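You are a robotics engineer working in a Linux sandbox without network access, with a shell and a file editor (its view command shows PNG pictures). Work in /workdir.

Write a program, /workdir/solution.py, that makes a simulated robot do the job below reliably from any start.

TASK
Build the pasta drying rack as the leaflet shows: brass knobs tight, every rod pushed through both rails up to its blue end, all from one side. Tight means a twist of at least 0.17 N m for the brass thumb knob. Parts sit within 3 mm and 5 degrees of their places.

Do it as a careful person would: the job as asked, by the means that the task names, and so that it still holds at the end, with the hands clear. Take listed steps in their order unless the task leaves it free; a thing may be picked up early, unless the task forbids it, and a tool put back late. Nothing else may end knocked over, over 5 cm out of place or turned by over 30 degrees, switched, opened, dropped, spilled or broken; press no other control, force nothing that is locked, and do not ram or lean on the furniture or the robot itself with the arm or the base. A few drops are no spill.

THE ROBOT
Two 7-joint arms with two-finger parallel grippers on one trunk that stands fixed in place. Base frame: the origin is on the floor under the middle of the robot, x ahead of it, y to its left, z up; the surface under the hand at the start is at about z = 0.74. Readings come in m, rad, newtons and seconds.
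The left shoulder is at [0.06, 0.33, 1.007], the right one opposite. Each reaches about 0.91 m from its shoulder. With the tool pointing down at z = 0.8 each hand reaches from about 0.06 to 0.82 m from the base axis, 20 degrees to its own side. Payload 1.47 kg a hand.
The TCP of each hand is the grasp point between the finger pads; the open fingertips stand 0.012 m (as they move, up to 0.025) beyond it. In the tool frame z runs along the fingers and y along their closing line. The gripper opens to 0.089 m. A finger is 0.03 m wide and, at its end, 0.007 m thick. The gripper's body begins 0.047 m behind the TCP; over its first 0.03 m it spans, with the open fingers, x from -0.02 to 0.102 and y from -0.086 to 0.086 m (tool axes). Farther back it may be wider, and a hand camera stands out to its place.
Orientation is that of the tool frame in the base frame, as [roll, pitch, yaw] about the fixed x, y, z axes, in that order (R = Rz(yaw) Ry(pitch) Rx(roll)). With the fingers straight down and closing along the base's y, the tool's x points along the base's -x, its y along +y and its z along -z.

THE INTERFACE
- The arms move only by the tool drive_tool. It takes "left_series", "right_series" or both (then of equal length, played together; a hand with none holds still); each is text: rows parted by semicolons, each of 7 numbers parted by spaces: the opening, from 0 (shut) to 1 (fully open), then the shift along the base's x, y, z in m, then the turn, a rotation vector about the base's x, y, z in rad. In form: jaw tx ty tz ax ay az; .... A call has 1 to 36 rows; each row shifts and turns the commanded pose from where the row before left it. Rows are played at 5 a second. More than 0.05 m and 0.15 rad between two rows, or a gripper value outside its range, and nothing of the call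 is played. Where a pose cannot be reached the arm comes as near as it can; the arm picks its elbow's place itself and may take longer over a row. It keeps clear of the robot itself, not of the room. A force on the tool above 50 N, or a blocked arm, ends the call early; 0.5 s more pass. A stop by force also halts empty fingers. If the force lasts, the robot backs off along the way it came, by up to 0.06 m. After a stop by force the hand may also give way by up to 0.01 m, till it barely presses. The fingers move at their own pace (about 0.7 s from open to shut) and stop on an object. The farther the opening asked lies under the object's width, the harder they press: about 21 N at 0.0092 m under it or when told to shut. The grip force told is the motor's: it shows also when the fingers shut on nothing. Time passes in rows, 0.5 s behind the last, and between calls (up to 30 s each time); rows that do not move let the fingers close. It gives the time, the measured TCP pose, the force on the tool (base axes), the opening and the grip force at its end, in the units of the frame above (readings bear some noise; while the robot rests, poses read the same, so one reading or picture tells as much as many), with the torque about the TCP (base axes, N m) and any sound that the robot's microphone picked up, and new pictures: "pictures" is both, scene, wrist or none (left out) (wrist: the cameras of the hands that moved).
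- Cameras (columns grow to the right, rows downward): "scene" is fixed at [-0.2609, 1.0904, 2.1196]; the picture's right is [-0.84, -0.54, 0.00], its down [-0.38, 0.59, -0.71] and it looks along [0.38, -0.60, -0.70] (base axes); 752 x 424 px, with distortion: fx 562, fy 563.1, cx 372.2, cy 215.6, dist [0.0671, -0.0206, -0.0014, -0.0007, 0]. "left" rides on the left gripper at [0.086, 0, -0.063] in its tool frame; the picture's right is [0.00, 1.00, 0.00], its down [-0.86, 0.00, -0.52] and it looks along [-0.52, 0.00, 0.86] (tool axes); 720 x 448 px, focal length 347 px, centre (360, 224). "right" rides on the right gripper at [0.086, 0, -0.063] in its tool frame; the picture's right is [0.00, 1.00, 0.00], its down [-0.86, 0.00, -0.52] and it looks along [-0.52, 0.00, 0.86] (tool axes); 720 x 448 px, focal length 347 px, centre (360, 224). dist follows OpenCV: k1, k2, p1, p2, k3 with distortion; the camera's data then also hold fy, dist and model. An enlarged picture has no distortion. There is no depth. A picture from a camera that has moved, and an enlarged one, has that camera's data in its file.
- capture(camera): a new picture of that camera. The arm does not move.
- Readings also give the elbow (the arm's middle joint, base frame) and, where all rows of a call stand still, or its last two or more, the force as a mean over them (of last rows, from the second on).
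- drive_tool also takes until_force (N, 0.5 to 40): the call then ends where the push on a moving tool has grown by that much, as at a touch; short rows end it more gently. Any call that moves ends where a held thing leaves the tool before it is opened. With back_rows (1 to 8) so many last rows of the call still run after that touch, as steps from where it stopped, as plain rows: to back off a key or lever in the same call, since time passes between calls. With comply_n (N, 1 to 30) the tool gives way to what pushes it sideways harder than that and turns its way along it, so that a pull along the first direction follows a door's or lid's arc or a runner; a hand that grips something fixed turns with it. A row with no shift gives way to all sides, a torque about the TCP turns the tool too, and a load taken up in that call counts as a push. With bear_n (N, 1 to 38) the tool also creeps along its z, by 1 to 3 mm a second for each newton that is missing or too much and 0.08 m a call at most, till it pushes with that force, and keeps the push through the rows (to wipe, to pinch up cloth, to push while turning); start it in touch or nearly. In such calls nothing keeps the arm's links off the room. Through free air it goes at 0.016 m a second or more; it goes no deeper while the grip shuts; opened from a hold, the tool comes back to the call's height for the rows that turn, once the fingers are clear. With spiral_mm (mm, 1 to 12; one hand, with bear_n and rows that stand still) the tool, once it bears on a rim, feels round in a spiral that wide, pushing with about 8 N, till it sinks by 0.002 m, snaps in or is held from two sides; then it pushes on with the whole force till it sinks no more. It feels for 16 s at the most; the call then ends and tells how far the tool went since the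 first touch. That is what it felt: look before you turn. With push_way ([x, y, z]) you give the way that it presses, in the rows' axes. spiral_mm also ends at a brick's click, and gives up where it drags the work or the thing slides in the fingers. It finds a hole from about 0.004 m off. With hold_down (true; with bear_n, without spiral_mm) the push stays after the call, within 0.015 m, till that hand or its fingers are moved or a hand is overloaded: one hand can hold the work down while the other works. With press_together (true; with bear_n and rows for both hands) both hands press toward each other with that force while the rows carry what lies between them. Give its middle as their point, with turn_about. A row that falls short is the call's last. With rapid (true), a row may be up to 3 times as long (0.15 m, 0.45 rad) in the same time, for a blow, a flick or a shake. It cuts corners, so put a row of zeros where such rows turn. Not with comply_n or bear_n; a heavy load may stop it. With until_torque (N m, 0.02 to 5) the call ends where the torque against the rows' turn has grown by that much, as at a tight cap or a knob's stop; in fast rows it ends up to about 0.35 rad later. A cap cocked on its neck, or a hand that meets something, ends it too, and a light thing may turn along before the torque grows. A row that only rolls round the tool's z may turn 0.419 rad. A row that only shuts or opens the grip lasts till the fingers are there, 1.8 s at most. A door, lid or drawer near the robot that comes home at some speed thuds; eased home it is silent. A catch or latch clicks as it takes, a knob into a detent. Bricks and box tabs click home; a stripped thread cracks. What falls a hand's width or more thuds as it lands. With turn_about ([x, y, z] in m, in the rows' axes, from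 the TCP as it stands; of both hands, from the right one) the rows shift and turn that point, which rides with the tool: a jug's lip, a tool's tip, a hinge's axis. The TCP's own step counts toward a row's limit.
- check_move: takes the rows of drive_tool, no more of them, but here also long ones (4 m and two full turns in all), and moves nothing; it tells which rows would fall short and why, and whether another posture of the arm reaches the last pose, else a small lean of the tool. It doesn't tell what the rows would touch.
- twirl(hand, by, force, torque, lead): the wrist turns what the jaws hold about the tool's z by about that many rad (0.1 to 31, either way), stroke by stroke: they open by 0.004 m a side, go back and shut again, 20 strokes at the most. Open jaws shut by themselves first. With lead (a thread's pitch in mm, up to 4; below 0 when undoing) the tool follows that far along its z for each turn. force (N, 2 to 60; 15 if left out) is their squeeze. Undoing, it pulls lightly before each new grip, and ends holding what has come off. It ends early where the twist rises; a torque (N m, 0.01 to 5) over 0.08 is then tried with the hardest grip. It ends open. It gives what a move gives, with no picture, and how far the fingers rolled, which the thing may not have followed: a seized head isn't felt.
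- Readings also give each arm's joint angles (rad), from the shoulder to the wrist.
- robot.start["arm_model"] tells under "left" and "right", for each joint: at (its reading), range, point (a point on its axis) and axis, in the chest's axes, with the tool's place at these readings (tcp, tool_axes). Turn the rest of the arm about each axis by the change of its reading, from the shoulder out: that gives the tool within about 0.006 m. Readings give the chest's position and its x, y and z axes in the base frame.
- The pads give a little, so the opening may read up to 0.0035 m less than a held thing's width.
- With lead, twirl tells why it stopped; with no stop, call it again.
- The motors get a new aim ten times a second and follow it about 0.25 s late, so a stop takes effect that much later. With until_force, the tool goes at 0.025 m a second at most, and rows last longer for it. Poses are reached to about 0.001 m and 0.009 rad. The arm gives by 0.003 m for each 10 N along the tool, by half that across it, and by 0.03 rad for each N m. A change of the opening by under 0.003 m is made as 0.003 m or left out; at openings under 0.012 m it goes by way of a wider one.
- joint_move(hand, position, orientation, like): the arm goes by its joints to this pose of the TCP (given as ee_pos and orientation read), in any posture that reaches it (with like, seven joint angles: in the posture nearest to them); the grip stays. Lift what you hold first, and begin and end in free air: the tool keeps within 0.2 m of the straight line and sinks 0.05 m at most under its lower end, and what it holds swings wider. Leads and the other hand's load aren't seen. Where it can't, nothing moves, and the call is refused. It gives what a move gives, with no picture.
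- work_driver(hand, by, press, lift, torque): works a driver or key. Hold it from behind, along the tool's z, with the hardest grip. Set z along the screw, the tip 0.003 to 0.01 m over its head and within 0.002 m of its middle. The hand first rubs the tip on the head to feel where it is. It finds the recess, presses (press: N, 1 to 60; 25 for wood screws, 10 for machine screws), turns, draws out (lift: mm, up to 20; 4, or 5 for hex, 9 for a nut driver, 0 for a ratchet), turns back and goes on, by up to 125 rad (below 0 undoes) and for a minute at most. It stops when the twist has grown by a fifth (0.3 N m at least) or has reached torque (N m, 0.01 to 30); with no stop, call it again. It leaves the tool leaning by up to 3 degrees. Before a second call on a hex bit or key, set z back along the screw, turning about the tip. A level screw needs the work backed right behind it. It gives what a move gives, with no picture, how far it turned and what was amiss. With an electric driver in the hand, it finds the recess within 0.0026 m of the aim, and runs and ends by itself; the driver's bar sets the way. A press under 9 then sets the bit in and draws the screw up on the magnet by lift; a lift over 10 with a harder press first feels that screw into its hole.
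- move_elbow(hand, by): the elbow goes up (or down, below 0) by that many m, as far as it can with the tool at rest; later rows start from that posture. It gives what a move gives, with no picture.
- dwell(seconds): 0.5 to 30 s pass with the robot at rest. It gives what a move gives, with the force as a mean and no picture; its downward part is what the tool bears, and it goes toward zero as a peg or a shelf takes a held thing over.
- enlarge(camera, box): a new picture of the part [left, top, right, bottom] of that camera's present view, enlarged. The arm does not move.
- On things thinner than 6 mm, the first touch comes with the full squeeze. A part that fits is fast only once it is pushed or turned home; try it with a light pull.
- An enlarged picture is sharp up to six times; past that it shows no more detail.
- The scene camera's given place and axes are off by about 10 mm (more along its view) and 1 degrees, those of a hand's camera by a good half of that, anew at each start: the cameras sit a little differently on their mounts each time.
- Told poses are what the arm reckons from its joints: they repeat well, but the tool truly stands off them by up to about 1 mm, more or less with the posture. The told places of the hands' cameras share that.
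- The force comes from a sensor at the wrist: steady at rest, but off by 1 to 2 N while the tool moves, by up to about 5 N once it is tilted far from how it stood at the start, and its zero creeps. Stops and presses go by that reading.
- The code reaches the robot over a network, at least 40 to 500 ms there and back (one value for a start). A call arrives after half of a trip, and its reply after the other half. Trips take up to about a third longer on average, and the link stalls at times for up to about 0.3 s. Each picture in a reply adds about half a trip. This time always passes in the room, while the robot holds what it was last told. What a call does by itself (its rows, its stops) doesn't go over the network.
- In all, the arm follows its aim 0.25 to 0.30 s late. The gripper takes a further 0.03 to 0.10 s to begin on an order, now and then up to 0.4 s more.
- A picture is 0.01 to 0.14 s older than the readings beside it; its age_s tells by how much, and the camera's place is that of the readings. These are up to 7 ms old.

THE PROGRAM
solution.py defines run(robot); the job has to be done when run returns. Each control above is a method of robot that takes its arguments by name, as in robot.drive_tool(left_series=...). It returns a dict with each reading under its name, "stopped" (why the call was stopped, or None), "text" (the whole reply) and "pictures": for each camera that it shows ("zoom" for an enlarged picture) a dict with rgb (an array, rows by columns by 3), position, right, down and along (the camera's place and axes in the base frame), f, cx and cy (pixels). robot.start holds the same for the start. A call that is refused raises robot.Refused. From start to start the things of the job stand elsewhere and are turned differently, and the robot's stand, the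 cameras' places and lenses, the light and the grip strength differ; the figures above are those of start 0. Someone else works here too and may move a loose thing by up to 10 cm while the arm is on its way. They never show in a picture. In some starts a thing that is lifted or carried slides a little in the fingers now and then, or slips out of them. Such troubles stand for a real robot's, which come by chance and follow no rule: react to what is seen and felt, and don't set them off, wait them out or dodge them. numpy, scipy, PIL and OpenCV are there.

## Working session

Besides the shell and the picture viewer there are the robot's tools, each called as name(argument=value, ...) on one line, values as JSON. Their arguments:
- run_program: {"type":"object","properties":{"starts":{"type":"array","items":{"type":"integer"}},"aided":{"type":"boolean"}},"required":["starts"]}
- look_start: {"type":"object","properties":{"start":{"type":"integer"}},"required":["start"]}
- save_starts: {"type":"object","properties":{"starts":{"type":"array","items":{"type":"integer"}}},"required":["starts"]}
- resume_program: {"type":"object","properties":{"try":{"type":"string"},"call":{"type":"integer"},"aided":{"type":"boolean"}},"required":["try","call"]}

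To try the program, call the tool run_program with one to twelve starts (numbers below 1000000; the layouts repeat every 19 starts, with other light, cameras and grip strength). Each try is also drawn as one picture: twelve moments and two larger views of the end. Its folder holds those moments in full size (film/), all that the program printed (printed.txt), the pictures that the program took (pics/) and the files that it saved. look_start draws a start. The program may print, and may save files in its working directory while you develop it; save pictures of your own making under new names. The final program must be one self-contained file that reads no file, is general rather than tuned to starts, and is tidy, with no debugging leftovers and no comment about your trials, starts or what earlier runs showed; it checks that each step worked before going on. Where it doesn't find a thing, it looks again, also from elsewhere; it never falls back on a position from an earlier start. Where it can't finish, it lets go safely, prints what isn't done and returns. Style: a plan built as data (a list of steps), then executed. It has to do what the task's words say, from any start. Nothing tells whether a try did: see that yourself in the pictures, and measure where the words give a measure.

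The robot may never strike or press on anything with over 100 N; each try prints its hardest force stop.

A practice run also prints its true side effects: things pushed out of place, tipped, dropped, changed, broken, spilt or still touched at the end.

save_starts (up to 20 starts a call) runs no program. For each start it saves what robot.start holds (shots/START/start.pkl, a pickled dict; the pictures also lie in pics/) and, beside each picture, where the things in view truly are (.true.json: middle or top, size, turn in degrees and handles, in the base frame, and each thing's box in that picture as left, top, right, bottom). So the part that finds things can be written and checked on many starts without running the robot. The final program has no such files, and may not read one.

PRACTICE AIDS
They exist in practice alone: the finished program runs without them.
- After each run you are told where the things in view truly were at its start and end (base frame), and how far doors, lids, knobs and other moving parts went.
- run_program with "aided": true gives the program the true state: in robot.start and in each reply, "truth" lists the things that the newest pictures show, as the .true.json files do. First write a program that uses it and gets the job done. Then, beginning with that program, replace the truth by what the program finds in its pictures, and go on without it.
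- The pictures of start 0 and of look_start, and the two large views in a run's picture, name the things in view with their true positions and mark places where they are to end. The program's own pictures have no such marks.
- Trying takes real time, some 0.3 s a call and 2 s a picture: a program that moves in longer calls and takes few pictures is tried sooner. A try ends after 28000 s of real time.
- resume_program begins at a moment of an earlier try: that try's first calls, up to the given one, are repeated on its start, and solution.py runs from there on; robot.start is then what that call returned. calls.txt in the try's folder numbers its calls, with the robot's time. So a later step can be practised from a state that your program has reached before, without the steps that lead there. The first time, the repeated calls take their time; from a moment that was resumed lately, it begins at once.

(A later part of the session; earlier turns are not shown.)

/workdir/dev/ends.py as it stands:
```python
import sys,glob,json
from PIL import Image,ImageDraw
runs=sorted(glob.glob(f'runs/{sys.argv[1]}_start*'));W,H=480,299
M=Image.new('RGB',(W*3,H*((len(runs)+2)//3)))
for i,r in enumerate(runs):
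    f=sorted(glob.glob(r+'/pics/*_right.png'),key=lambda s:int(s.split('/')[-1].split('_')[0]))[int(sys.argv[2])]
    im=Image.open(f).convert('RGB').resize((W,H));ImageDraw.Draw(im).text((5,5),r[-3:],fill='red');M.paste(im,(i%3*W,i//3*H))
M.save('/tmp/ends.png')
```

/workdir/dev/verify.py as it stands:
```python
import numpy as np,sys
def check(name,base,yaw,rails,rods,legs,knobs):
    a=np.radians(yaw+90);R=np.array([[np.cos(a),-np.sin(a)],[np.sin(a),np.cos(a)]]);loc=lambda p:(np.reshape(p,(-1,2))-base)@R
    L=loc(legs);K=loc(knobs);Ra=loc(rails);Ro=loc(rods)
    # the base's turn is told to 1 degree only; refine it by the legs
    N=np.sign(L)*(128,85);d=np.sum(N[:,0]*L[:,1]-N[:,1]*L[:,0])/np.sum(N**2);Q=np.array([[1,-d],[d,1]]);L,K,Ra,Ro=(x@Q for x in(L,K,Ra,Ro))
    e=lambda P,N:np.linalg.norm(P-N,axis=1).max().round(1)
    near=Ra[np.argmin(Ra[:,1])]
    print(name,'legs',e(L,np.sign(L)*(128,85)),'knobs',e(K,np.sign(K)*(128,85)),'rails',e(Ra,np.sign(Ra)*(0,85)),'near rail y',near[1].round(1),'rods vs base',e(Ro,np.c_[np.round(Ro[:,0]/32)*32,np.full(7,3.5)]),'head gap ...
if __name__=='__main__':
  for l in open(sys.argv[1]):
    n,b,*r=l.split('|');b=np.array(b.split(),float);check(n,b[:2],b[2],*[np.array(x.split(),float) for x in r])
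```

View /tmp/ends.png

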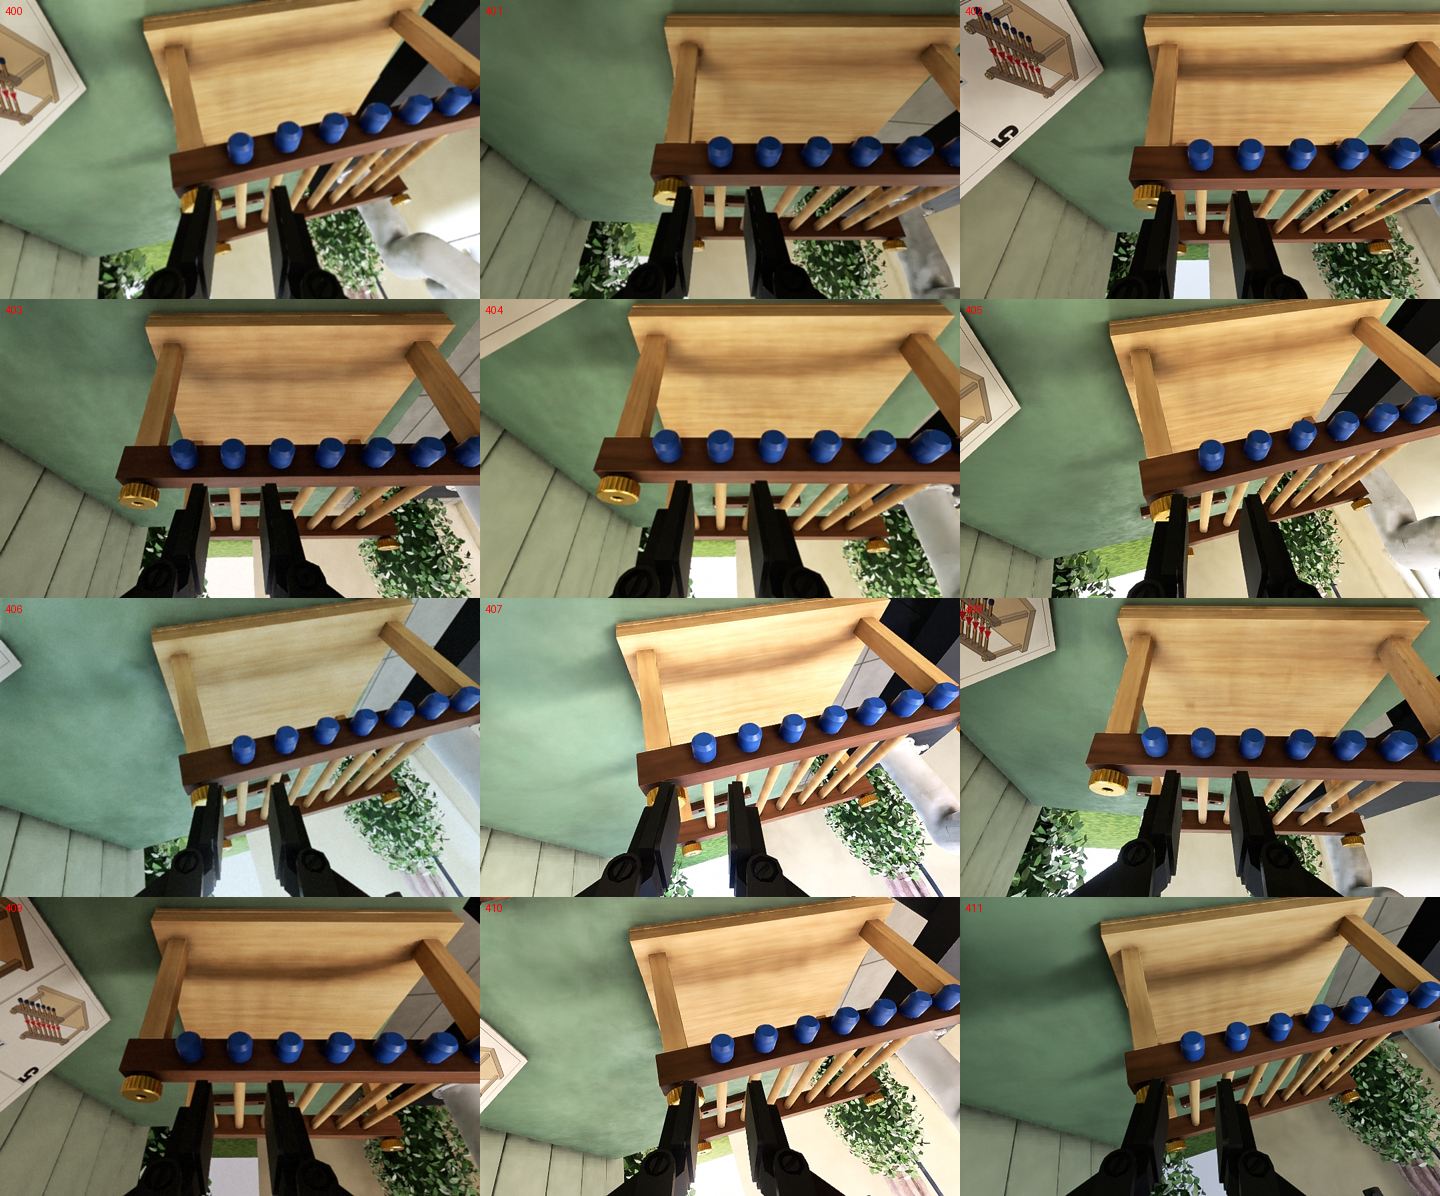

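run_program(starts=[412,413,414,415,416,417,418,419,420,421,422,423], aided=false)

```text
start 412: the program ran to its end; ended at 1171 s after 469 calls; force stops 0; side effects: none; picture: runs/031_start412/film.png
truly, at the start (base frame, m): pasta rack base middle [0.611, 0.009, 0.754], turned -95.0 degrees; rack leg middle [0.508, 0.395, 0.836], turned -90.0 degrees; rack leg middle [0.568, 0.395, 0.836], turned -90.0 degrees; rack leg middle [0.628, 0.395, 0.836], turned -90.0 degrees; rack leg middle [0.688, 0.395, 0.836], turned -90.0 degrees; rack rail middle [0.745, 0.18, 0.753], turned -92.0 degrees; rack rail middle [0.651, 0.269, 0.753], turned 70.0 degrees; drying rod middle [0.444, -0.287, 0.759], turned 180.0 degrees; drying rod middle [0.486, -0.287, 0.759], turned 180.0 degrees; drying rod middle [0.526, -0.287, 0.759], turned 0.0 degrees; drying rod middle [0.57, -0.287, 0.759], turned 180.0 degrees; drying rod middle [0.61, -0.287, 0.759], turned 0.0 degrees; drying rod middle [0.654, -0.287, 0.759], turned 180.0 degrees; drying rod middle [0.696, -0.287, 0.759], turned 180.0 degrees; brass thumb knob middle [0.451, 0.25, 0.747], turned 101.0 degrees; brass thumb knob middle [0.462, 0.192, 0.747], turned 149.0 degrees
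truly, at the end (base frame, m): pasta rack base middle [0.544, 0.009, 0.754], turned -94.0 degrees; rack leg middle [0.666, -0.085, 0.84], turned -96.0 degrees; rack leg middle [0.678, 0.084, 0.84], turned -97.0 degrees; rack leg middle [0.411, -0.067, 0.84], turned -96.0 degrees; rack leg middle [0.423, 0.103, 0.84], turned -97.0 degrees; rack rail middle [0.551, 0.093, 0.906], turned -94.0 degrees; rack rail middle [0.538, -0.077, 0.906], turned 86.0 degrees; drying rod middle [0.64, 0.004, 0.905], turned 176.0 degrees; drying rod middle [0.608, 0.006, 0.905], turned 176.0 degrees; drying rod middle [0.576, 0.009, 0.905], turned -4.0 degrees; drying rod middle [0.544, 0.011, 0.905], turned 176.0 degrees; drying rod middle [0.513, 0.014, 0.905], turned -4.0 degrees; drying rod middle [0.481, 0.016, 0.905], turned -4.0 degrees; drying rod middle [0.449, 0.018, 0.905], turned -4.0 degrees; brass thumb knob middle [0.665, -0.085, 0.926], turned 72.0 degrees; brass thumb knob middle [0.411, -0.067, 0.926], turned 127.0 degrees
The rack is built.

start 413: the program ran to its end; ended at 1374 s after 504 calls; force stops 0; side effects: none; picture: runs/031_start413/film.png
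truly, at the start (base frame, m): pasta rack base middle [0.631, 0.036, 0.754], turned -89.0 degrees; rack leg middle [0.558, 0.445, 0.836], turned -90.0 degrees; rack leg middle [0.618, 0.445, 0.836], turned -90.0 degrees; rack leg middle [0.678, 0.445, 0.836], turned -90.0 degrees; rack leg middle [0.738, 0.445, 0.836], turned -90.0 degrees; rack rail middle [0.559, 0.246, 0.753], turned -93.0 degrees; rack rail middle [0.652, 0.311, 0.753], turned -91.0 degrees; drying rod middle [0.494, -0.237, 0.759], turned 180.0 degrees; drying rod middle [0.536, -0.237, 0.759], turned 180.0 degrees; drying rod middle [0.576, -0.237, 0.759], turned 0.0 degrees; drying rod middle [0.62, -0.237, 0.759], turned 180.0 degrees; drying rod middle [0.66, -0.237, 0.759], turned 0.0 degrees; drying rod middle [0.704, -0.237, 0.759], turned 180.0 degrees; drying rod middle [0.746, -0.237, 0.759], turned 180.0 degrees; brass thumb knob middle [0.603, 0.376, 0.747], turned -45.0 degrees; brass thumb knob middle [0.668, 0.358, 0.747], turned -73.0 degrees
truly, at the end (base frame, m): pasta rack base middle [0.534, 0.034, 0.754], turned -88.0 degrees; rack leg middle [0.665, -0.047, 0.84], turned -90.0 degrees; rack leg middle [0.659, 0.123, 0.84], turned -90.0 degrees; rack leg middle [0.409, -0.055, 0.84], turned 179.0 degrees; rack leg middle [0.404, 0.115, 0.84], turned -91.0 degrees; rack rail middle [0.537, -0.051, 0.906], turned -88.0 degrees; rack rail middle [0.532, 0.119, 0.906], turned -88.0 degrees; drying rod middle [0.63, 0.041, 0.905], turned -178.0 degrees; drying rod middle [0.598, 0.04, 0.905], turned -178.0 degrees; drying rod middle [0.566, 0.038, 0.905], turned 2.0 degrees; drying rod middle [0.534, 0.037, 0.905], turned -178.0 degrees; drying rod middle [0.502, 0.036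, 0.905], turned 2.0 degrees; drying rod middle [0.47, 0.035, 0.905], turned -178.0 degrees; drying rod middle [0.439, 0.034, 0.905], turned 2.0 degrees; brass thumb knob middle [0.665, -0.047, 0.926], turned -80.0 degrees; brass thumb knob middle [0.409, -0.055, 0.926], turned -107.0 degrees
Trouble in mount: the part slipped out of the fingers
The rack is built.

start 414: the program ran to its end; ended at 1215 s after 464 calls; force stops 0; side effects: none; picture: runs/031_start414/film.png
truly, at the start (base frame, m): pasta rack base middle [0.611, 0.089, 0.754], turned -101.0 degrees; rack leg middle [0.508, 0.495, 0.836], turned -90.0 degrees; rack leg middle [0.568, 0.495, 0.836], turned -90.0 degrees; rack leg middle [0.628, 0.495, 0.836], turned -90.0 degrees; rack leg middle [0.688, 0.495, 0.836], turned -90.0 degrees; rack rail middle [0.579, 0.285, 0.753], turned -95.0 degrees; rack rail middle [0.582, 0.368, 0.753], turned -99.0 degrees; drying rod middle [0.444, -0.187, 0.759], turned 180.0 degrees; drying rod middle [0.486, -0.187, 0.759], turned 180.0 degrees; drying rod middle [0.526, -0.187, 0.759], turned 0.0 degrees; drying rod middle [0.57, -0.187, 0.759], turned 180.0 degrees; drying rod middle [0.61, -0.187, 0.759], turned 0.0 degrees; drying rod middle [0.654, -0.187, 0.759], turned 180.0 degrees; drying rod middle [0.696, -0.187, 0.759], turned 180.0 degrees; brass thumb knob middle [0.393, 0.355, 0.747], turned 34.0 degrees; brass thumb knob middle [0.826, 0.457, 0.747], turned 70.0 degrees
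truly, at the end (base frame, m): pasta rack base middle [0.532, 0.097, 0.754], turned -99.0 degrees; rack leg middle [0.646, -0.007, 0.84], turned -101.0 degrees; rack leg middle [0.671, 0.161, 0.84], turned -101.0 degrees; rack leg middle [0.392, 0.032, 0.84], turned -101.0 degrees; rack leg middle [0.418, 0.2, 0.84], turned -101.0 degrees; rack rail middle [0.545, 0.181, 0.906], turned -98.0 degrees; rack rail middle [0.52, 0.013, 0.906], turned -99.0 degrees; drying rod middle [0.628, 0.086, 0.905], turned 172.0 degrees; drying rod middle [0.596, 0.091, 0.905], turned 172.0 degrees; drying rod middle [0.564, 0.095, 0.905], turned -9.0 degrees; drying rod middle [0.533, 0.1, 0.905], turned 172.0 degrees; drying rod middle [0.501, 0.105, 0.905], turned -9.0 degrees; drying rod middle [0.469, 0.11, 0.905], turned 172.0 degrees; drying rod middle [0.438, 0.115, 0.905], turned -9.0 degrees; brass thumb knob middle [0.646, -0.007, 0.926], turned -40.0 degrees; brass thumb knob middle [0.418, 0.2, 0.926], turned 13.0 degrees
The rack is built.

start 415: the program ran to its end; ended at 1288 s after 466 calls; force stops 0; side effects: none; picture: runs/031_start415/film.png
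truly, at the start (base frame, m): pasta rack base middle [0.435, -0.025, 0.754], turned -93.0 degrees; rack leg middle [0.408, 0.345, 0.836], turned -90.0 degrees; rack leg middle [0.468, 0.345, 0.836], turned -90.0 degrees; rack leg middle [0.528, 0.345, 0.836], turned -90.0 degrees; rack leg middle [0.588, 0.345, 0.836], turned -90.0 degrees; rack rail middle [0.499, 0.14, 0.753], turned -86.0 degrees; rack rail middle [0.477, 0.215, 0.753], turned -90.0 degrees; drying rod middle [0.344, -0.337, 0.759], turned 180.0 degrees; drying rod middle [0.386, -0.337, 0.759], turned 180.0 degrees; drying rod middle [0.426, -0.337, 0.759], turned 0.0 degrees; drying rod middle [0.47, -0.337, 0.759], turned 180.0 degrees; drying rod middle [0.51, -0.337, 0.759], turned 0.0 degrees; drying rod middle [0.554, -0.337, 0.759], turned 180.0 degrees; drying rod middle [0.596, -0.337, 0.759], turned 180.0 degrees; brass thumb knob middle [0.541, 0.431, 0.747], turned 166.0 degrees; brass thumb knob middle [0.329, 0.299, 0.747], turned 56.0 degrees
truly, at the end (base frame, m): pasta rack base middle [0.435, -0.025, 0.754], turned -93.0 degrees; rack leg middle [0.558, -0.116, 0.84], turned -94.0 degrees; rack leg middle [0.567, 0.054, 0.84], turned -95.0 degrees; rack leg middle [0.303, -0.103, 0.84], turned 175.0 degrees; rack leg middle [0.312, 0.067, 0.84], turned -95.0 degrees; rack rail middle [0.44, 0.06, 0.906], turned -93.0 degrees; rack rail middle [0.431, -0.11, 0.906], turned -93.0 degrees; drying rod middle [0.531, -0.027, 0.905], turned 177.0 degrees; drying rod middle [0.499, -0.025, 0.905], turned -3.0 degrees; drying rod middle [0.467, -0.023, 0.905], turned -3.0 degrees; drying rod middle [0.435, -0.022, 0.905], turned 177.0 degrees; drying rod middle [0.403, -0.02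, 0.905], turned -3.0 degrees; drying rod middle [0.372, -0.018, 0.905], turned 177.0 degrees; drying rod middle [0.339, -0.017, 0.905], turned -3.0 degrees; brass thumb knob middle [0.558, -0.116, 0.926], turned 113.0 degrees; brass thumb knob middle [0.312, 0.067, 0.926], turned 19.0 degrees
The rack is built.

start 416: the program ran to its end; ended at 1207 s after 457 calls; force stops 0; side effects: none; picture: runs/031_start416/film.png
truly, at the start (base frame, m): pasta rack base middle [0.538, 0.011, 0.754], turned -88.0 degrees; rack leg middle [0.458, 0.445, 0.836], turned -90.0 degrees; rack leg middle [0.518, 0.445, 0.836], turned -90.0 degrees; rack leg middle [0.578, 0.445, 0.836], turned -90.0 degrees; rack leg middle [0.638, 0.445, 0.836], turned -90.0 degrees; rack rail middle [0.559, 0.23, 0.753], turned -89.0 degrees; rack rail middle [0.582, 0.286, 0.753], turned -88.0 degrees; drying rod middle [0.394, -0.237, 0.759], turned 180.0 degrees; drying rod middle [0.436, -0.237, 0.759], turned 180.0 degrees; drying rod middle [0.476, -0.237, 0.759], turned 0.0 degrees; drying rod middle [0.52, -0.237, 0.759], turned 180.0 degrees; drying rod middle [0.56, -0.237, 0.759], turned 0.0 degrees; drying rod middle [0.604, -0.237, 0.759], turned 180.0 degrees; drying rod middle [0.646, -0.237, 0.759], turned 180.0 degrees; brass thumb knob middle [0.375, 0.28, 0.747], turned -50.0 degrees; brass thumb knob middle [0.648, 0.5, 0.747], turned -27.0 degrees
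truly, at the end (base frame, m): pasta rack base middle [0.538, 0.011, 0.754], turned -88.0 degrees; rack leg middle [0.67, -0.069, 0.84], turned -89.0 degrees; rack leg middle [0.662, 0.101, 0.84], turned -90.0 degrees; rack leg middle [0.413, -0.079, 0.84], turned -180.0 degrees; rack leg middle [0.407, 0.09, 0.84], turned -90.0 degrees; rack rail middle [0.542, -0.074, 0.906], turned -88.0 degrees; rack rail middle [0.534, 0.095, 0.906], turned -88.0 degrees; drying rod middle [0.634, 0.017, 0.905], turned -178.0 degrees; drying rod middle [0.602, 0.016, 0.905], turned 2.0 degrees; drying rod middle [0.57, 0.015, 0.905], turned 2.0 degrees; drying rod middle [0.538, 0.014, 0.905], turned -177.0 degrees; drying rod middle [0.506, 0.013, 0.905], turned 2.0 degrees; drying rod middle [0.474, 0.011, 0.905], turned 2.0 degrees; drying rod middle [0.442, 0.01, 0.905], turned 2.0 degrees; brass thumb knob middle [0.413, -0.079, 0.926], turned -67.0 degrees; brass thumb knob middle [0.407, 0.09, 0.926], turned -105.0 degrees
The rack is built.

start 417: the program ran to its end; ended at 1205 s after 470 calls; force stops 0; side effects: none; picture: runs/031_start417/film.png
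truly, at the start (base frame, m): pasta rack base middle [0.486, -0.044, 0.754], turned -82.0 degrees; rack leg middle [0.458, 0.345, 0.836], turned -90.0 degrees; rack leg middle [0.518, 0.345, 0.836], turned -90.0 degrees; rack leg middle [0.578, 0.345, 0.836], turned -90.0 degrees; rack leg middle [0.638, 0.345, 0.836], turned -90.0 degrees; rack rail middle [0.487, 0.135, 0.753], turned -87.0 degrees; rack rail middle [0.478, 0.195, 0.753], turned -87.0 degrees; drying rod middle [0.394, -0.337, 0.759], turned 180.0 degrees; drying rod middle [0.436, -0.337, 0.759], turned 180.0 degrees; drying rod middle [0.476, -0.337, 0.759], turned 0.0 degrees; drying rod middle [0.52, -0.337, 0.759], turned 180.0 degrees; drying rod middle [0.56, -0.337, 0.759], turned 0.0 degrees; drying rod middle [0.604, -0.337, 0.759], turned 180.0 degrees; drying rod middle [0.646, -0.337, 0.759], turned 180.0 degrees; brass thumb knob middle [0.558, 0.455, 0.747], turned 58.0 degrees; brass thumb knob middle [0.67, 0.138, 0.747], turned -17.0 degrees
truly, at the end (base frame, m): pasta rack base middle [0.486, -0.044, 0.754], turned -82.0 degrees; rack leg middle [0.624, -0.11, 0.84], turned -174.0 degrees; rack leg middle [0.601, 0.058, 0.84], turned -85.0 degrees; rack leg middle [0.37, -0.145, 0.84], turned -174.0 degrees; rack leg middle [0.347, 0.023, 0.84], turned -175.0 degrees; rack rail middle [0.475, 0.04, 0.906], turned -82.0 degrees; rack rail middle [0.496, -0.127, 0.906], turned -82.0 degrees; drying rod middle [0.58, -0.027, 0.905], turned -172.0 degrees; drying rod middle [0.548, -0.031, 0.905], turned -172.0 degrees; drying rod middle [0.517, -0.036, 0.905], turned 7.0 degrees; drying rod middle [0.485, -0.04, 0.905], turned -172.0 degrees; drying rod middle [0.453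, -0.045, 0.905], turned 7.0 degrees; drying rod middle [0.422, -0.049, 0.905], turned 7.0 degrees; drying rod middle [0.39, -0.053, 0.905], turned 7.0 degrees; brass thumb knob middle [0.601, 0.058, 0.926], turned 33.0 degrees; brass thumb knob middle [0.37, -0.144, 0.926], turned -28.0 degrees
The rack is built.

start 418: the program ran to its end; ended at 1484 s after 521 calls; force stops 0; side effects: none; picture: runs/031_start418/film.png
truly, at the start (base frame, m): pasta rack base middle [0.504, -0.007, 0.754], turned -104.0 degrees; rack leg middle [0.408, 0.395, 0.836], turned -90.0 degrees; rack leg middle [0.468, 0.395, 0.836], turned -90.0 degrees; rack leg middle [0.528, 0.395, 0.836], turned -90.0 degrees; rack leg middle [0.588, 0.395, 0.836], turned -90.0 degrees; rack rail middle [0.487, 0.182, 0.753], turned -87.0 degrees; rack rail middle [0.532, 0.248, 0.753], turned -87.0 degrees; drying rod middle [0.344, -0.287, 0.759], turned 180.0 degrees; drying rod middle [0.386, -0.287, 0.759], turned 180.0 degrees; drying rod middle [0.426, -0.287, 0.759], turned 0.0 degrees; drying rod middle [0.47, -0.287, 0.759], turned 180.0 degrees; drying rod middle [0.51, -0.287, 0.759], turned 0.0 degrees; drying rod middle [0.554, -0.287, 0.759], turned 180.0 degrees; drying rod middle [0.596, -0.287, 0.759], turned 180.0 degrees; brass thumb knob middle [0.416, 0.459, 0.747], turned -19.0 degrees; brass thumb knob middle [0.348, 0.365, 0.747], turned -41.0 degrees
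truly, at the end (base frame, m): pasta rack base middle [0.504, -0.007, 0.754], turned -104.0 degrees; rack leg middle [0.608, -0.12, 0.84], turned -105.0 degrees; rack leg middle [0.649, 0.044, 0.84], turned -106.0 degrees; rack leg middle [0.36, -0.059, 0.84], turned -106.0 degrees; rack leg middle [0.401, 0.107, 0.84], turned -107.0 degrees; rack rail middle [0.484, -0.09, 0.906], turned -104.0 degrees; rack rail middle [0.525, 0.075, 0.906], turned -104.0 degrees; drying rod middle [0.598, -0.028, 0.905], turned 166.0 degrees; drying rod middle [0.567, -0.02, 0.905], turned 166.0 degrees; drying rod middle [0.536, -0.012, 0.905], turned -14.0 degrees; drying rod middle [0.505, -0.005, 0.905], turned 166.0 degrees; drying rod middle [0.474, 0.003, 0.905], turned -14.0 degrees; drying rod middle [0.443, 0.011, 0.905], turned 166.0 degrees; drying rod middle [0.412, 0.019, 0.905], turned 166.0 degrees; brass thumb knob middle [0.608, -0.12, 0.926], turned -109.0 degrees; brass thumb knob middle [0.36, -0.059, 0.926], turned -61.0 degrees
Trouble in mount: the rail is not where it was
The rack is built.

start 419: the program ran to its end; ended at 1174 s after 466 calls; force stops 0; side effects: none; picture: runs/031_start419/film.png
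truly, at the start (base frame, m): pasta rack base middle [0.437, -0.077, 0.754], turned -84.0 degrees; rack leg middle [0.408, 0.345, 0.836], turned -90.0 degrees; rack leg middle [0.468, 0.345, 0.836], turned -90.0 degrees; rack leg middle [0.528, 0.345, 0.836], turned -90.0 degrees; rack leg middle [0.588, 0.345, 0.836], turned -90.0 degrees; rack rail middle [0.446, 0.11, 0.753], turned -92.0 degrees; rack rail middle [0.422, 0.171, 0.753], turned -81.0 degrees; drying rod middle [0.344, -0.337, 0.759], turned 180.0 degrees; drying rod middle [0.386, -0.337, 0.759], turned 180.0 degrees; drying rod middle [0.426, -0.337, 0.759], turned 0.0 degrees; drying rod middle [0.47, -0.337, 0.759], turned 180.0 degrees; drying rod middle [0.51, -0.337, 0.759], turned 0.0 degrees; drying rod middle [0.554, -0.337, 0.759], turned 180.0 degrees; drying rod middle [0.596, -0.337, 0.759], turned 180.0 degrees; brass thumb knob middle [0.595, 0.442, 0.747], turned 177.0 degrees; brass thumb knob middle [0.378, 0.265, 0.747], turned 23.0 degrees
truly, at the end (base frame, m): pasta rack base middle [0.437, -0.077, 0.754], turned -84.0 degrees; rack leg middle [0.555, 0.021, 0.84], turned -86.0 degrees; rack leg middle [0.573, -0.148, 0.84], turned -176.0 degrees; rack leg middle [0.319, -0.176, 0.84], turned -176.0 degrees; rack leg middle [0.3, -0.007, 0.84], turned -176.0 degrees; rack rail middle [0.428, 0.007, 0.906], turned -84.0 degrees; rack rail middle [0.446, -0.162, 0.906], turned -84.0 degrees; drying rod middle [0.532, -0.064, 0.905], turned -174.0 degrees; drying rod middle [0.5, -0.067, 0.905], turned -174.0 degrees; drying rod middle [0.468, -0.071, 0.905], turned 6.0 degrees; drying rod middle [0.437, -0.074, 0.905], turned 6.0 degrees; drying rod middle [0.405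, -0.078, 0.905], turned 6.0 degrees; drying rod middle [0.373, -0.081, 0.905], turned -174.0 degrees; drying rod middle [0.341, -0.085, 0.905], turned 6.0 degrees; brass thumb knob middle [0.319, -0.176, 0.926], turned 132.0 degrees; brass thumb knob middle [0.555, 0.021, 0.926], turned 23.0 degrees
The rack is built.

start 420: the program ran to its end; ended at 1476 s after 595 calls; force stops 0; side effects: none; picture: runs/031_start420/film.png
truly, at the start (base frame, m): pasta rack base middle [0.532, -0.046, 0.754], turned -83.0 degrees; rack leg middle [0.508, 0.345, 0.836], turned -90.0 degrees; rack leg middle [0.568, 0.345, 0.836], turned -90.0 degrees; rack leg middle [0.628, 0.345, 0.836], turned -90.0 degrees; rack leg middle [0.688, 0.345, 0.836], turned -90.0 degrees; rack rail middle [0.593, 0.136, 0.753], turned -81.0 degrees; rack rail middle [0.539, 0.213, 0.753], turned -95.0 degrees; drying rod middle [0.444, -0.337, 0.759], turned 180.0 degrees; drying rod middle [0.486, -0.337, 0.759], turned 180.0 degrees; drying rod middle [0.526, -0.337, 0.759], turned 0.0 degrees; drying rod middle [0.57, -0.337, 0.759], turned 180.0 degrees; drying rod middle [0.61, -0.337, 0.759], turned 0.0 degrees; drying rod middle [0.654, -0.337, 0.759], turned 180.0 degrees; drying rod middle [0.696, -0.337, 0.759], turned 180.0 degrees; brass thumb knob middle [0.431, 0.319, 0.747], turned -153.0 degrees; brass thumb knob middle [0.806, 0.309, 0.747], turned -89.0 degrees
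truly, at the end (base frame, m): pasta rack base middle [0.532, -0.046, 0.754], turned -83.0 degrees; rack leg middle [0.669, -0.115, 0.84], turned -86.0 degrees; rack leg middle [0.65, 0.054, 0.84], turned -86.0 degrees; rack leg middle [0.415, -0.144, 0.84], turned -176.0 degrees; rack leg middle [0.395, 0.024, 0.84], turned -176.0 degrees; rack rail middle [0.523, 0.038, 0.906], turned -83.0 degrees; rack rail middle [0.542, -0.129, 0.906], turned -83.0 degrees; drying rod middle [0.627, -0.031, 0.905], turned -173.0 degrees; drying rod middle [0.595, -0.034, 0.905], turned -173.0 degrees; drying rod middle [0.564, -0.038, 0.905], turned 6.0 degrees; drying rod middle [0.532, -0.042, 0.905], turned -173.0 degrees; drying rod middle [0.5, -0.046, 0.905], turned 6.0 degrees; drying rod middle [0.468, -0.05, 0.905], turned 6.0 degrees; drying rod middle [0.437, -0.053, 0.905], turned 6.0 degrees; brass thumb knob middle [0.65, 0.054, 0.926], turned -180.0 degrees; brass thumb knob middle [0.415, -0.143, 0.926], turned -134.0 degrees
Trouble in mount: the part slipped out of the fingers
Trouble in mount: the part slipped out of the fingers
Trouble in mount: the left hand can't reach its aim
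The rack is built.

start 421: the program ran to its end; ended at 1954 s after 688 calls; force stops 0; side effects: none; picture: runs/031_start421/film.png
truly, at the start (base frame, m): pasta rack base middle [0.569, 0.012, 0.754], turned -92.0 degrees; rack leg middle [0.508, 0.445, 0.836], turned -90.0 degrees; rack leg middle [0.568, 0.445, 0.836], turned -90.0 degrees; rack leg middle [0.628, 0.445, 0.836], turned -90.0 degrees; rack leg middle [0.688, 0.445, 0.836], turned -90.0 degrees; rack rail middle [0.386, 0.021, 0.753], turned 179.0 degrees; rack rail middle [0.533, 0.318, 0.753], turned -89.0 degrees; drying rod middle [0.444, -0.237, 0.759], turned 180.0 degrees; drying rod middle [0.486, -0.237, 0.759], turned 180.0 degrees; drying rod middle [0.526, -0.237, 0.759], turned 0.0 degrees; drying rod middle [0.57, -0.237, 0.759], turned 180.0 degrees; drying rod middle [0.61, -0.237, 0.759], turned 0.0 degrees; drying rod middle [0.654, -0.237, 0.759], turned 180.0 degrees; drying rod middle [0.696, -0.237, 0.759], turned 180.0 degrees; brass thumb knob middle [0.711, 0.346, 0.747], turned 137.0 degrees; brass thumb knob middle [0.531, 0.367, 0.747], turned 70.0 degrees
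truly, at the end (base frame, m): pasta rack base middle [0.564, 0.013, 0.754], turned -91.0 degrees; rack leg middle [0.69, -0.074, 0.84], turned -92.0 degrees; rack leg middle [0.694, 0.095, 0.84], turned -93.0 degrees; rack leg middle [0.435, -0.069, 0.84], turned -93.0 degrees; rack leg middle [0.438, 0.101, 0.84], turned -94.0 degrees; rack rail middle [0.567, 0.098, 0.906], turned -91.0 degrees; rack rail middle [0.563, -0.071, 0.906], turned -91.0 degrees; drying rod middle [0.661, 0.014, 0.905], turned 179.0 degrees; drying rod middle [0.629, 0.015, 0.905], turned 179.0 degrees; drying rod middle [0.597, 0.016, 0.905], turned -1.0 degrees; drying rod middle [0.565, 0.016, 0.905], turned 179.0 degrees; drying rod middle [0.533, 0.017, 0.905], turned -1.0 degrees; drying rod middle [0.501, 0.018, 0.905], turned -1.0 degrees; drying rod middle [0.469, 0.019, 0.905], turned -1.0 degrees; brass thumb knob middle [0.435, -0.068, 0.926], turned 108.0 degrees; brass thumb knob middle [0.694, 0.095, 0.926], turned 34.0 degrees
Trouble in mount: the part slipped out of the fingers
Trouble in mount: no rail lies within reach
Trouble in mount: the part slipped out of the fingers
The rack is built.

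start 422: the program ran to its end; ended at 1395 s after 512 calls; force stops 0; side effects: none; picture: runs/031_start422/film.png
truly, at the start (base frame, m): pasta rack base middle [0.599, 0.02, 0.754], turned -95.0 degrees; rack leg middle [0.508, 0.395, 0.836], turned -90.0 degrees; rack leg middle [0.568, 0.395, 0.836], turned -90.0 degrees; rack leg middle [0.628, 0.395, 0.836], turned -90.0 degrees; rack leg middle [0.688, 0.395, 0.836], turned -90.0 degrees; rack rail middle [0.563, 0.187, 0.753], turned -90.0 degrees; rack rail middle [0.649, 0.273, 0.753], turned -89.0 degrees; drying rod middle [0.444, -0.287, 0.759], turned 180.0 degrees; drying rod middle [0.486, -0.287, 0.759], turned 180.0 degrees; drying rod middle [0.526, -0.287, 0.759], turned 0.0 degrees; drying rod middle [0.57, -0.287, 0.759], turned 180.0 degrees; drying rod middle [0.61, -0.287, 0.759], turned 0.0 degrees; drying rod middle [0.654, -0.287, 0.759], turned 180.0 degrees; drying rod middle [0.696, -0.287, 0.759], turned 180.0 degrees; brass thumb knob middle [0.542, 0.34, 0.747], turned -50.0 degrees; brass thumb knob middle [0.534, 0.502, 0.747], turned -139.0 degrees
truly, at the end (base frame, m): pasta rack base middle [0.556, 0.022, 0.754], turned -94.0 degrees; rack leg middle [0.678, -0.071, 0.84], turned -96.0 degrees; rack leg middle [0.69, 0.098, 0.84], turned -96.0 degrees; rack leg middle [0.422, -0.053, 0.84], turned -96.0 degrees; rack leg middle [0.434, 0.116, 0.84], turned -97.0 degrees; rack rail middle [0.55, -0.062, 0.906], turned -94.0 degrees; rack rail middle [0.562, 0.107, 0.906], turned -94.0 degrees; drying rod middle [0.652, 0.018, 0.905], turned 176.0 degrees; drying rod middle [0.62, 0.021, 0.905], turned 176.0 degrees; drying rod middle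 [0.589, 0.023, 0.905], turned -4.0 degrees; drying rod middle [0.557, 0.025, 0.905], turned 176.0 degrees; drying rod middle [0.525, 0.028, 0.905], turned -4.0 degrees; drying rod middle [0.493, 0.03, 0.905], turned 176.0 degrees; drying rod middle [0.461, 0.033, 0.905], turned -4.0 degrees; brass thumb knob middle [0.422, -0.053, 0.926], turned -141.0 degrees; brass thumb knob middle [0.69, 0.098, 0.926], turned 170.0 degrees
Trouble in mount: the part slipped out of the fingers
The rack is built.

start 423: the program ran to its end; ended at 1111 s after 450 calls; force stops 0; side effects: none; picture: runs/031_start423/film.png
truly, at the start (base frame, m): pasta rack base middle [0.508, -0.057, 0.754], turned -93.0 degrees; rack leg middle [0.408, 0.345, 0.836], turned -90.0 degrees; rack leg middle [0.468, 0.345, 0.836], turned -90.0 degrees; rack leg middle [0.528, 0.345, 0.836], turned -90.0 degrees; rack leg middle [0.588, 0.345, 0.836], turned -90.0 degrees; rack rail middle [0.483, 0.116, 0.753], turned -93.0 degrees; rack rail middle [0.507, 0.17, 0.753], turned -86.0 degrees; drying rod middle [0.344, -0.337, 0.759], turned 180.0 degrees; drying rod middle [0.386, -0.337, 0.759], turned 180.0 degrees; drying rod middle [0.426, -0.337, 0.759], turned 0.0 degrees; drying rod middle [0.47, -0.337, 0.759], turned 180.0 degrees; drying rod middle [0.51, -0.337, 0.759], turned 0.0 degrees; drying rod middle [0.554, -0.337, 0.759], turned 180.0 degrees; drying rod middle [0.596, -0.337, 0.759], turned 180.0 degrees; brass thumb knob middle [0.453, 0.418, 0.747], turned 9.0 degrees; brass thumb knob middle [0.288, 0.379, 0.747], turned 109.0 degrees
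truly, at the end (base frame, m): pasta rack base middle [0.508, -0.057, 0.754], turned -93.0 degrees; rack leg middle [0.641, 0.021, 0.84], turned -96.0 degrees; rack leg middle [0.376, -0.135, 0.84], turned 174.0 degrees; rack leg middle [0.631, -0.149, 0.84], turned -94.0 degrees; rack leg middle [0.385, 0.035, 0.84], turned -96.0 degrees; rack rail middle [0.504, -0.143, 0.906], turned -93.0 degrees; rack rail middle [0.513, 0.027, 0.906], turned -93.0 degrees; drying rod middle [0.605, -0.06, 0.905], turned 177.0 degrees; drying rod middle [0.573, -0.058, 0.905], turned 177.0 degrees; drying rod middle [0.541, -0.056, 0.905], turned -3.0 degrees; drying rod middle [0.509, -0.055, 0.905], turned 177.0 degrees; drying rod middle [0.477, -0.053, 0.905], turned -3.0 degrees; drying rod middle [0.445, -0.051, 0.905], turned -3.0 degrees; drying rod middle [0.413, -0.049, 0.905], turned -3.0 degrees; brass thumb knob middle [0.385, 0.035, 0.926], turned -38.0 degrees; brass thumb knob middle [0.376, -0.135, 0.926], turned -134.0 degrees
The rack is built.
```

```bash
cd /workdir; cat > /tmp/e31.txt <<'E'
412|544 9 -94|551 93 538 -77|640 4 608 6 576 9 544 11 513 14 481 16 449 18|666 -85 678 84 411 -67 423 103|665 -85 411 -67
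413|534 34 -88|537 -51 532 119|630 41 598 40 566 38 534 37 502 36 470 35 439 34|665 -47 659 123 409 -55 404 115|665 -47 409 -55
414|532 97 -99|545 181 520 13|628 86 596 91 564 95 533 100 501 105 469 110 438 115|646 -7 671 161 392 32 418 200|646 -7 418 200
415|435 -25 -93|440 60 431 -110|531 -27 499 -25 467 -23 435 -22 403 -20 372 -18 339 -17|558 -116 567 54 303 -103 312 67|558 -116 312 67
416|538 11 -88|542 -74 534 95|634 17 602 16 570 15 538 14 506 13 474 11 442 10|670 -69 662 101 413 -79 407 90|413 -79 407 90
417|486 -44 -82|475 40 496 -127|580 -27 548 -31 517 -36 485 -40 453 -45 422 -49 390 -53|624 -110 601 58 370 -145 347 23|601 58 370 -144
418|504 -7 -104|484 -90 525 75|598 -28 567 -20 536 -12 505 -5 474 3 443 11 412 19|608 -120 649 44 360 -59 401 107|608 -120 360 -59
419|437 -77 -84|428 7 446 -162|532 -64 500 -67 468 -71 437 -74 405 -78 373 -81 341 -85|555 21 573 -148 319 -176 300 -7|319 -176 555 21
420|532 -46 -83|523 38 542 -129|627 -31 595 -34 564 -38 532 -42 500 -46 468 -50 437 -53|669 -115 650 54 415 -144 395 24|650 54 415 -143
421|564 13 -91|567 98 563 -71|661 14 629 15 597 16 565 16 533 17 501 18 469 19|690 -74 694 95 435 -69 438 101|435 -68 694 95
422|556 22 -94|550 -62 562 107|652 18 620 21 589 23 557 25 525 28 493 30 461 33|678 -71 690 98 422 -53 434 116|422 -53 690 98
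423|508 -57 -93|504 -143 513 27|605 -60 573 -58 541 -56 509 -55 477 -53 445 -51 413 -49|641 21 376 -135 631 -149 385 35|385 35 376 -135
E
python dev/verify.py /tmp/e31.txt; python dev/ends.py 031 -1; cmp solution.py versions/final_c.py && echo same; grep -n "open(\|pickle\|truth\|import " solution.py; for r in runs/031_start*; do echo -n "$(grep -c twirl $r/calls.txt) "; done; cat runs/03[01]_start*/printed.txt | sort | uniq -c
```

```text
412 legs 0.9 knobs 0.9 rails 1.2 near rail y -86.2 rods vs base 1.9 head gap [ 0.4  0.7 -0.   0.3 -0.5 -0.2  0.1]
413 legs 0.6 knobs 0.4 rails 0.7 near rail y -85.1 rods vs base 1.2 head gap [-0.5 -0.5  0.5  0.4  0.4  0.4  0.4]
414 legs 0.7 knobs 0.7 rails 0.9 near rail y -84.8 rods vs base 0.7 head gap [-0.  -0.1  0.8  0.5  0.4  0.3  0.1]
415 legs 0.7 knobs 0.7 rails 0.6 near rail y -85.1 rods vs base 0.8 head gap [ 0.5  0.1 -0.2  0.4  0.1 -0.3  0.4]
416 legs 0.8 knobs 0.8 rails 1.1 near rail y -85.1 rods vs base 1.5 head gap [1.4 1.  0.7 0.4 0.1 0.8 0.5]
417 legs 1.0 knobs 1.8 rails 2.0 near rail y -83.6 rods vs base 1.2 head gap [0.9 0.5 1.2 0.8 1.4 1.1 0.7]
418 legs 0.9 knobs 0.9 rails 0.8 near rail y -85.4 rods vs base 1.4 head gap [0.7 0.5 0.2 0.9 0.7 0.4 0.2]
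419 legs 0.7 knobs 0.5 rails 0.6 near rail y -85.5 rods vs base 1.1 head gap [ 0.5 -0.   0.4  0.   0.5  0.   0.5]
420 legs 1.2 knobs 2.2 rails 1.4 near rail y -83.6 rods vs base 1.2 head gap [0.9 0.2 0.6 0.9 1.2 1.5 0.9]
421 legs 0.8 knobs 1.5 rails 1.3 near rail y -84.0 rods vs base 1.1 head gap [1.4 1.1 0.8 1.5 1.2 0.8 0.5]
422 legs 0.9 knobs 0.9 rails 0.8 near rail y -84.2 rods vs base 0.9 head gap [ 1.5  0.8  1.   1.2  0.5  0.7 -0. ]
423 legs 0.5 knobs 0.5 rails 1.3 near rail y -86.1 rods vs base 1.7 head gap [ 0.1 -0.2 -0.4  0.4  0.1 -0.1 -0.3]
same
10:from contextlib import suppress
11:from dataclasses import dataclass
12:from functools import cache, cached_property, partial
13:from itertools import product
15:import cv2
16:import numpy as np
17:from scipy.spatial.transform import Rotation
4 4 4 4 4 4 4 4 4 4 4 4      24 The rack is built.
      1 Trouble in mount: no rail lies within reach
      2 Trouble in mount: the knob is not where it was
      2 Trouble in mount: the left hand can't reach its aim
      7 Trouble in mount: the part slipped out of the fingers
      2 Trouble in mount: the rail is not where it was
```

View /tmp/ends.png

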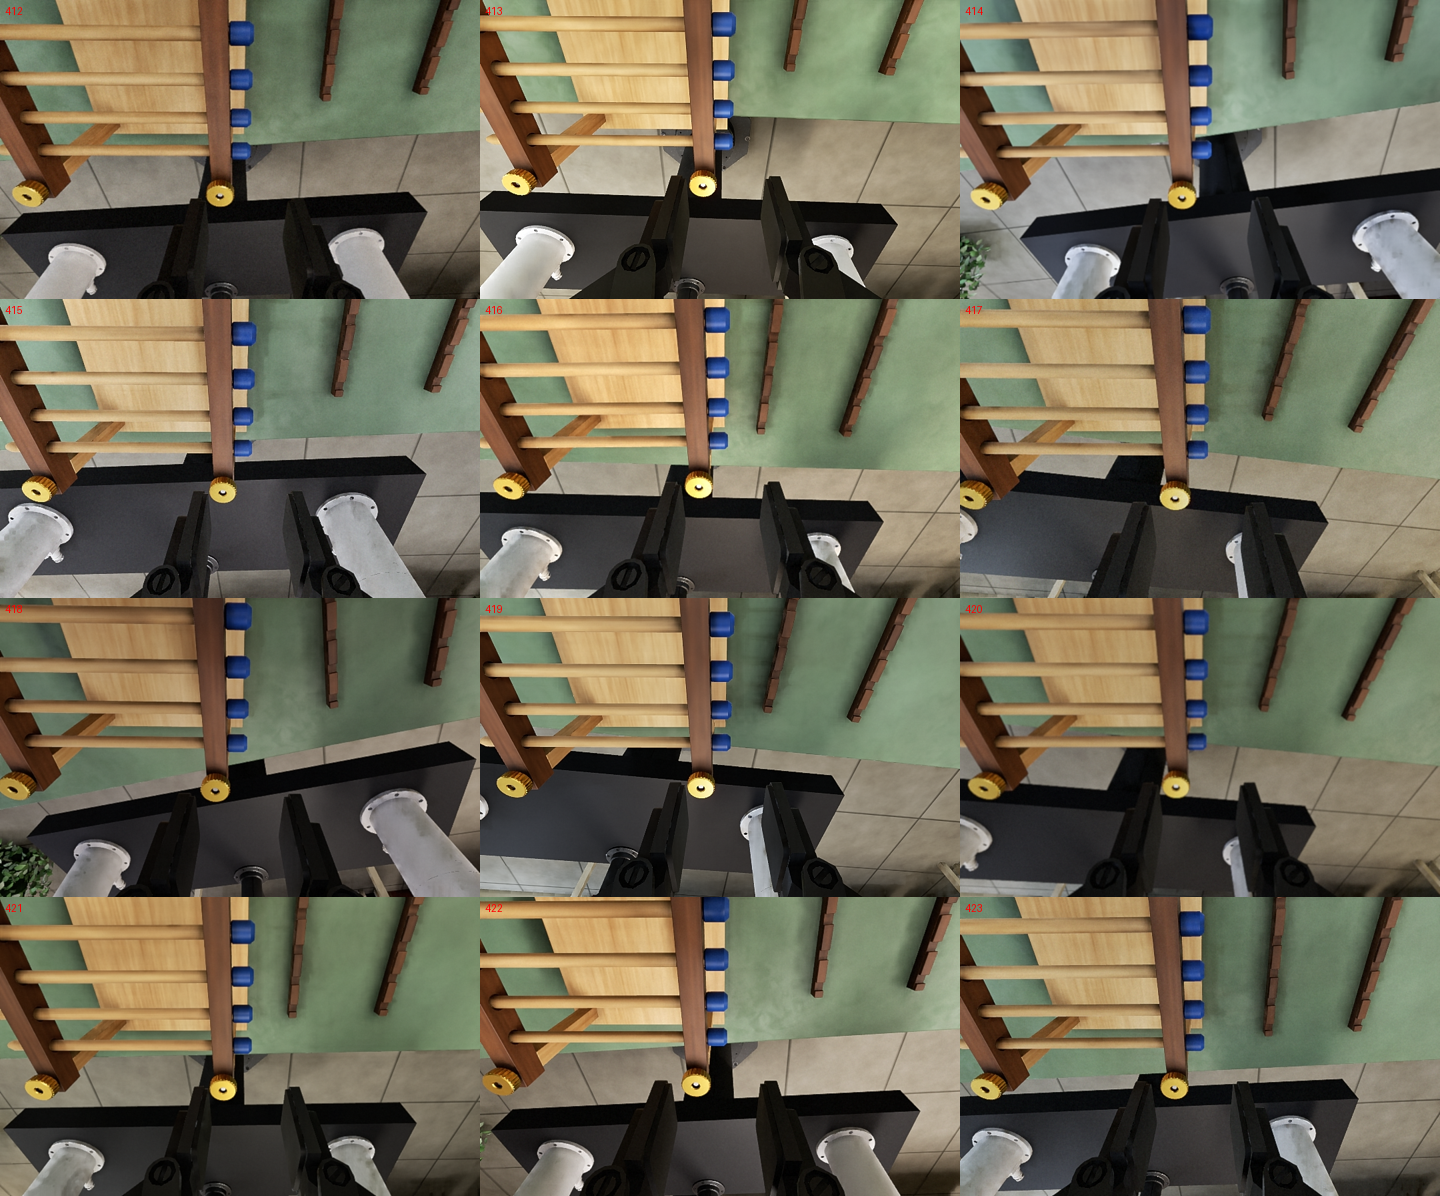

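View /workdir/runs/031_start421/film.png

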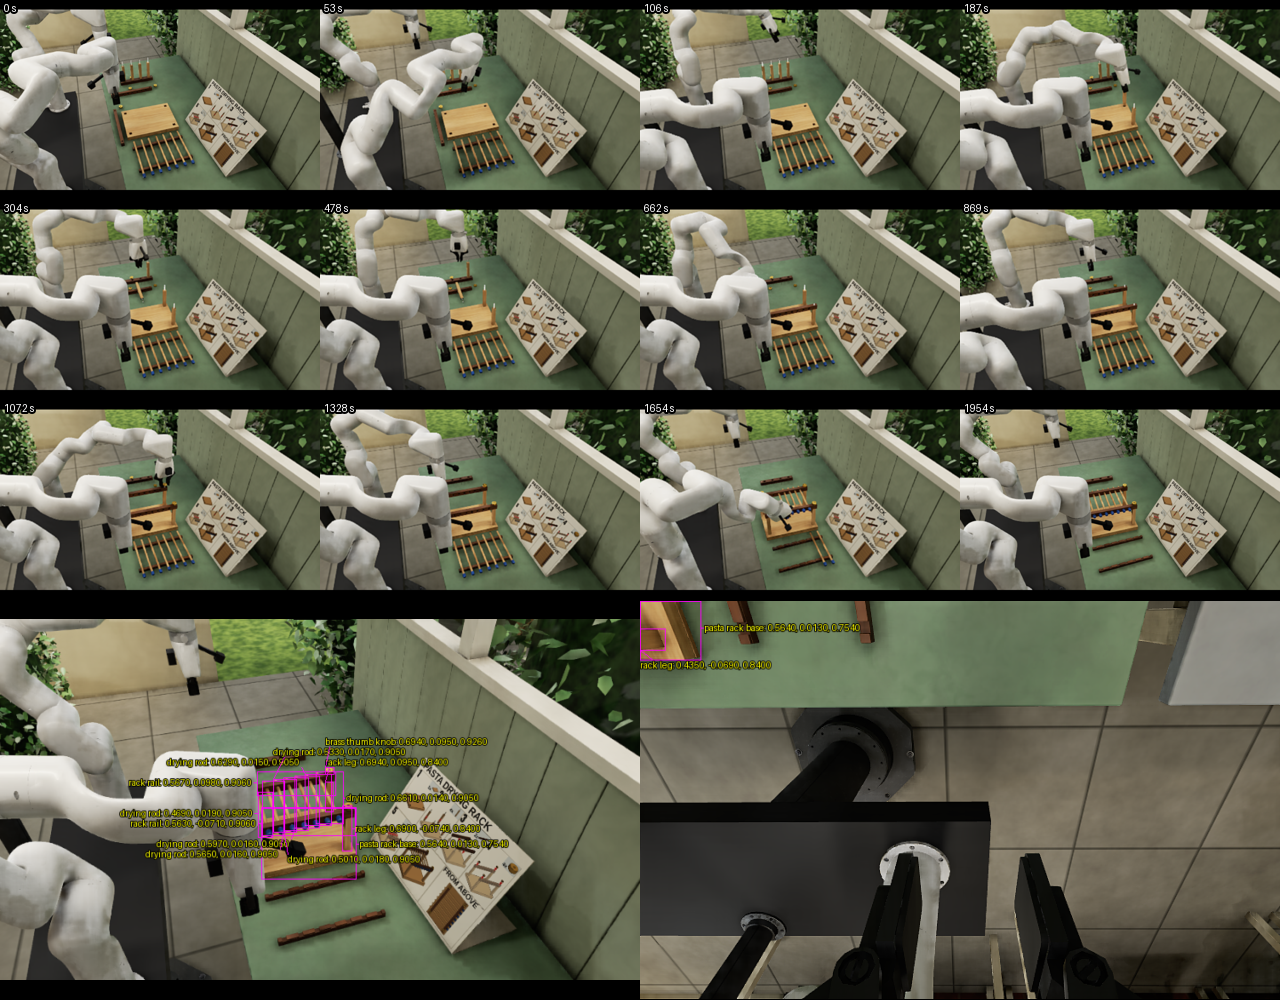

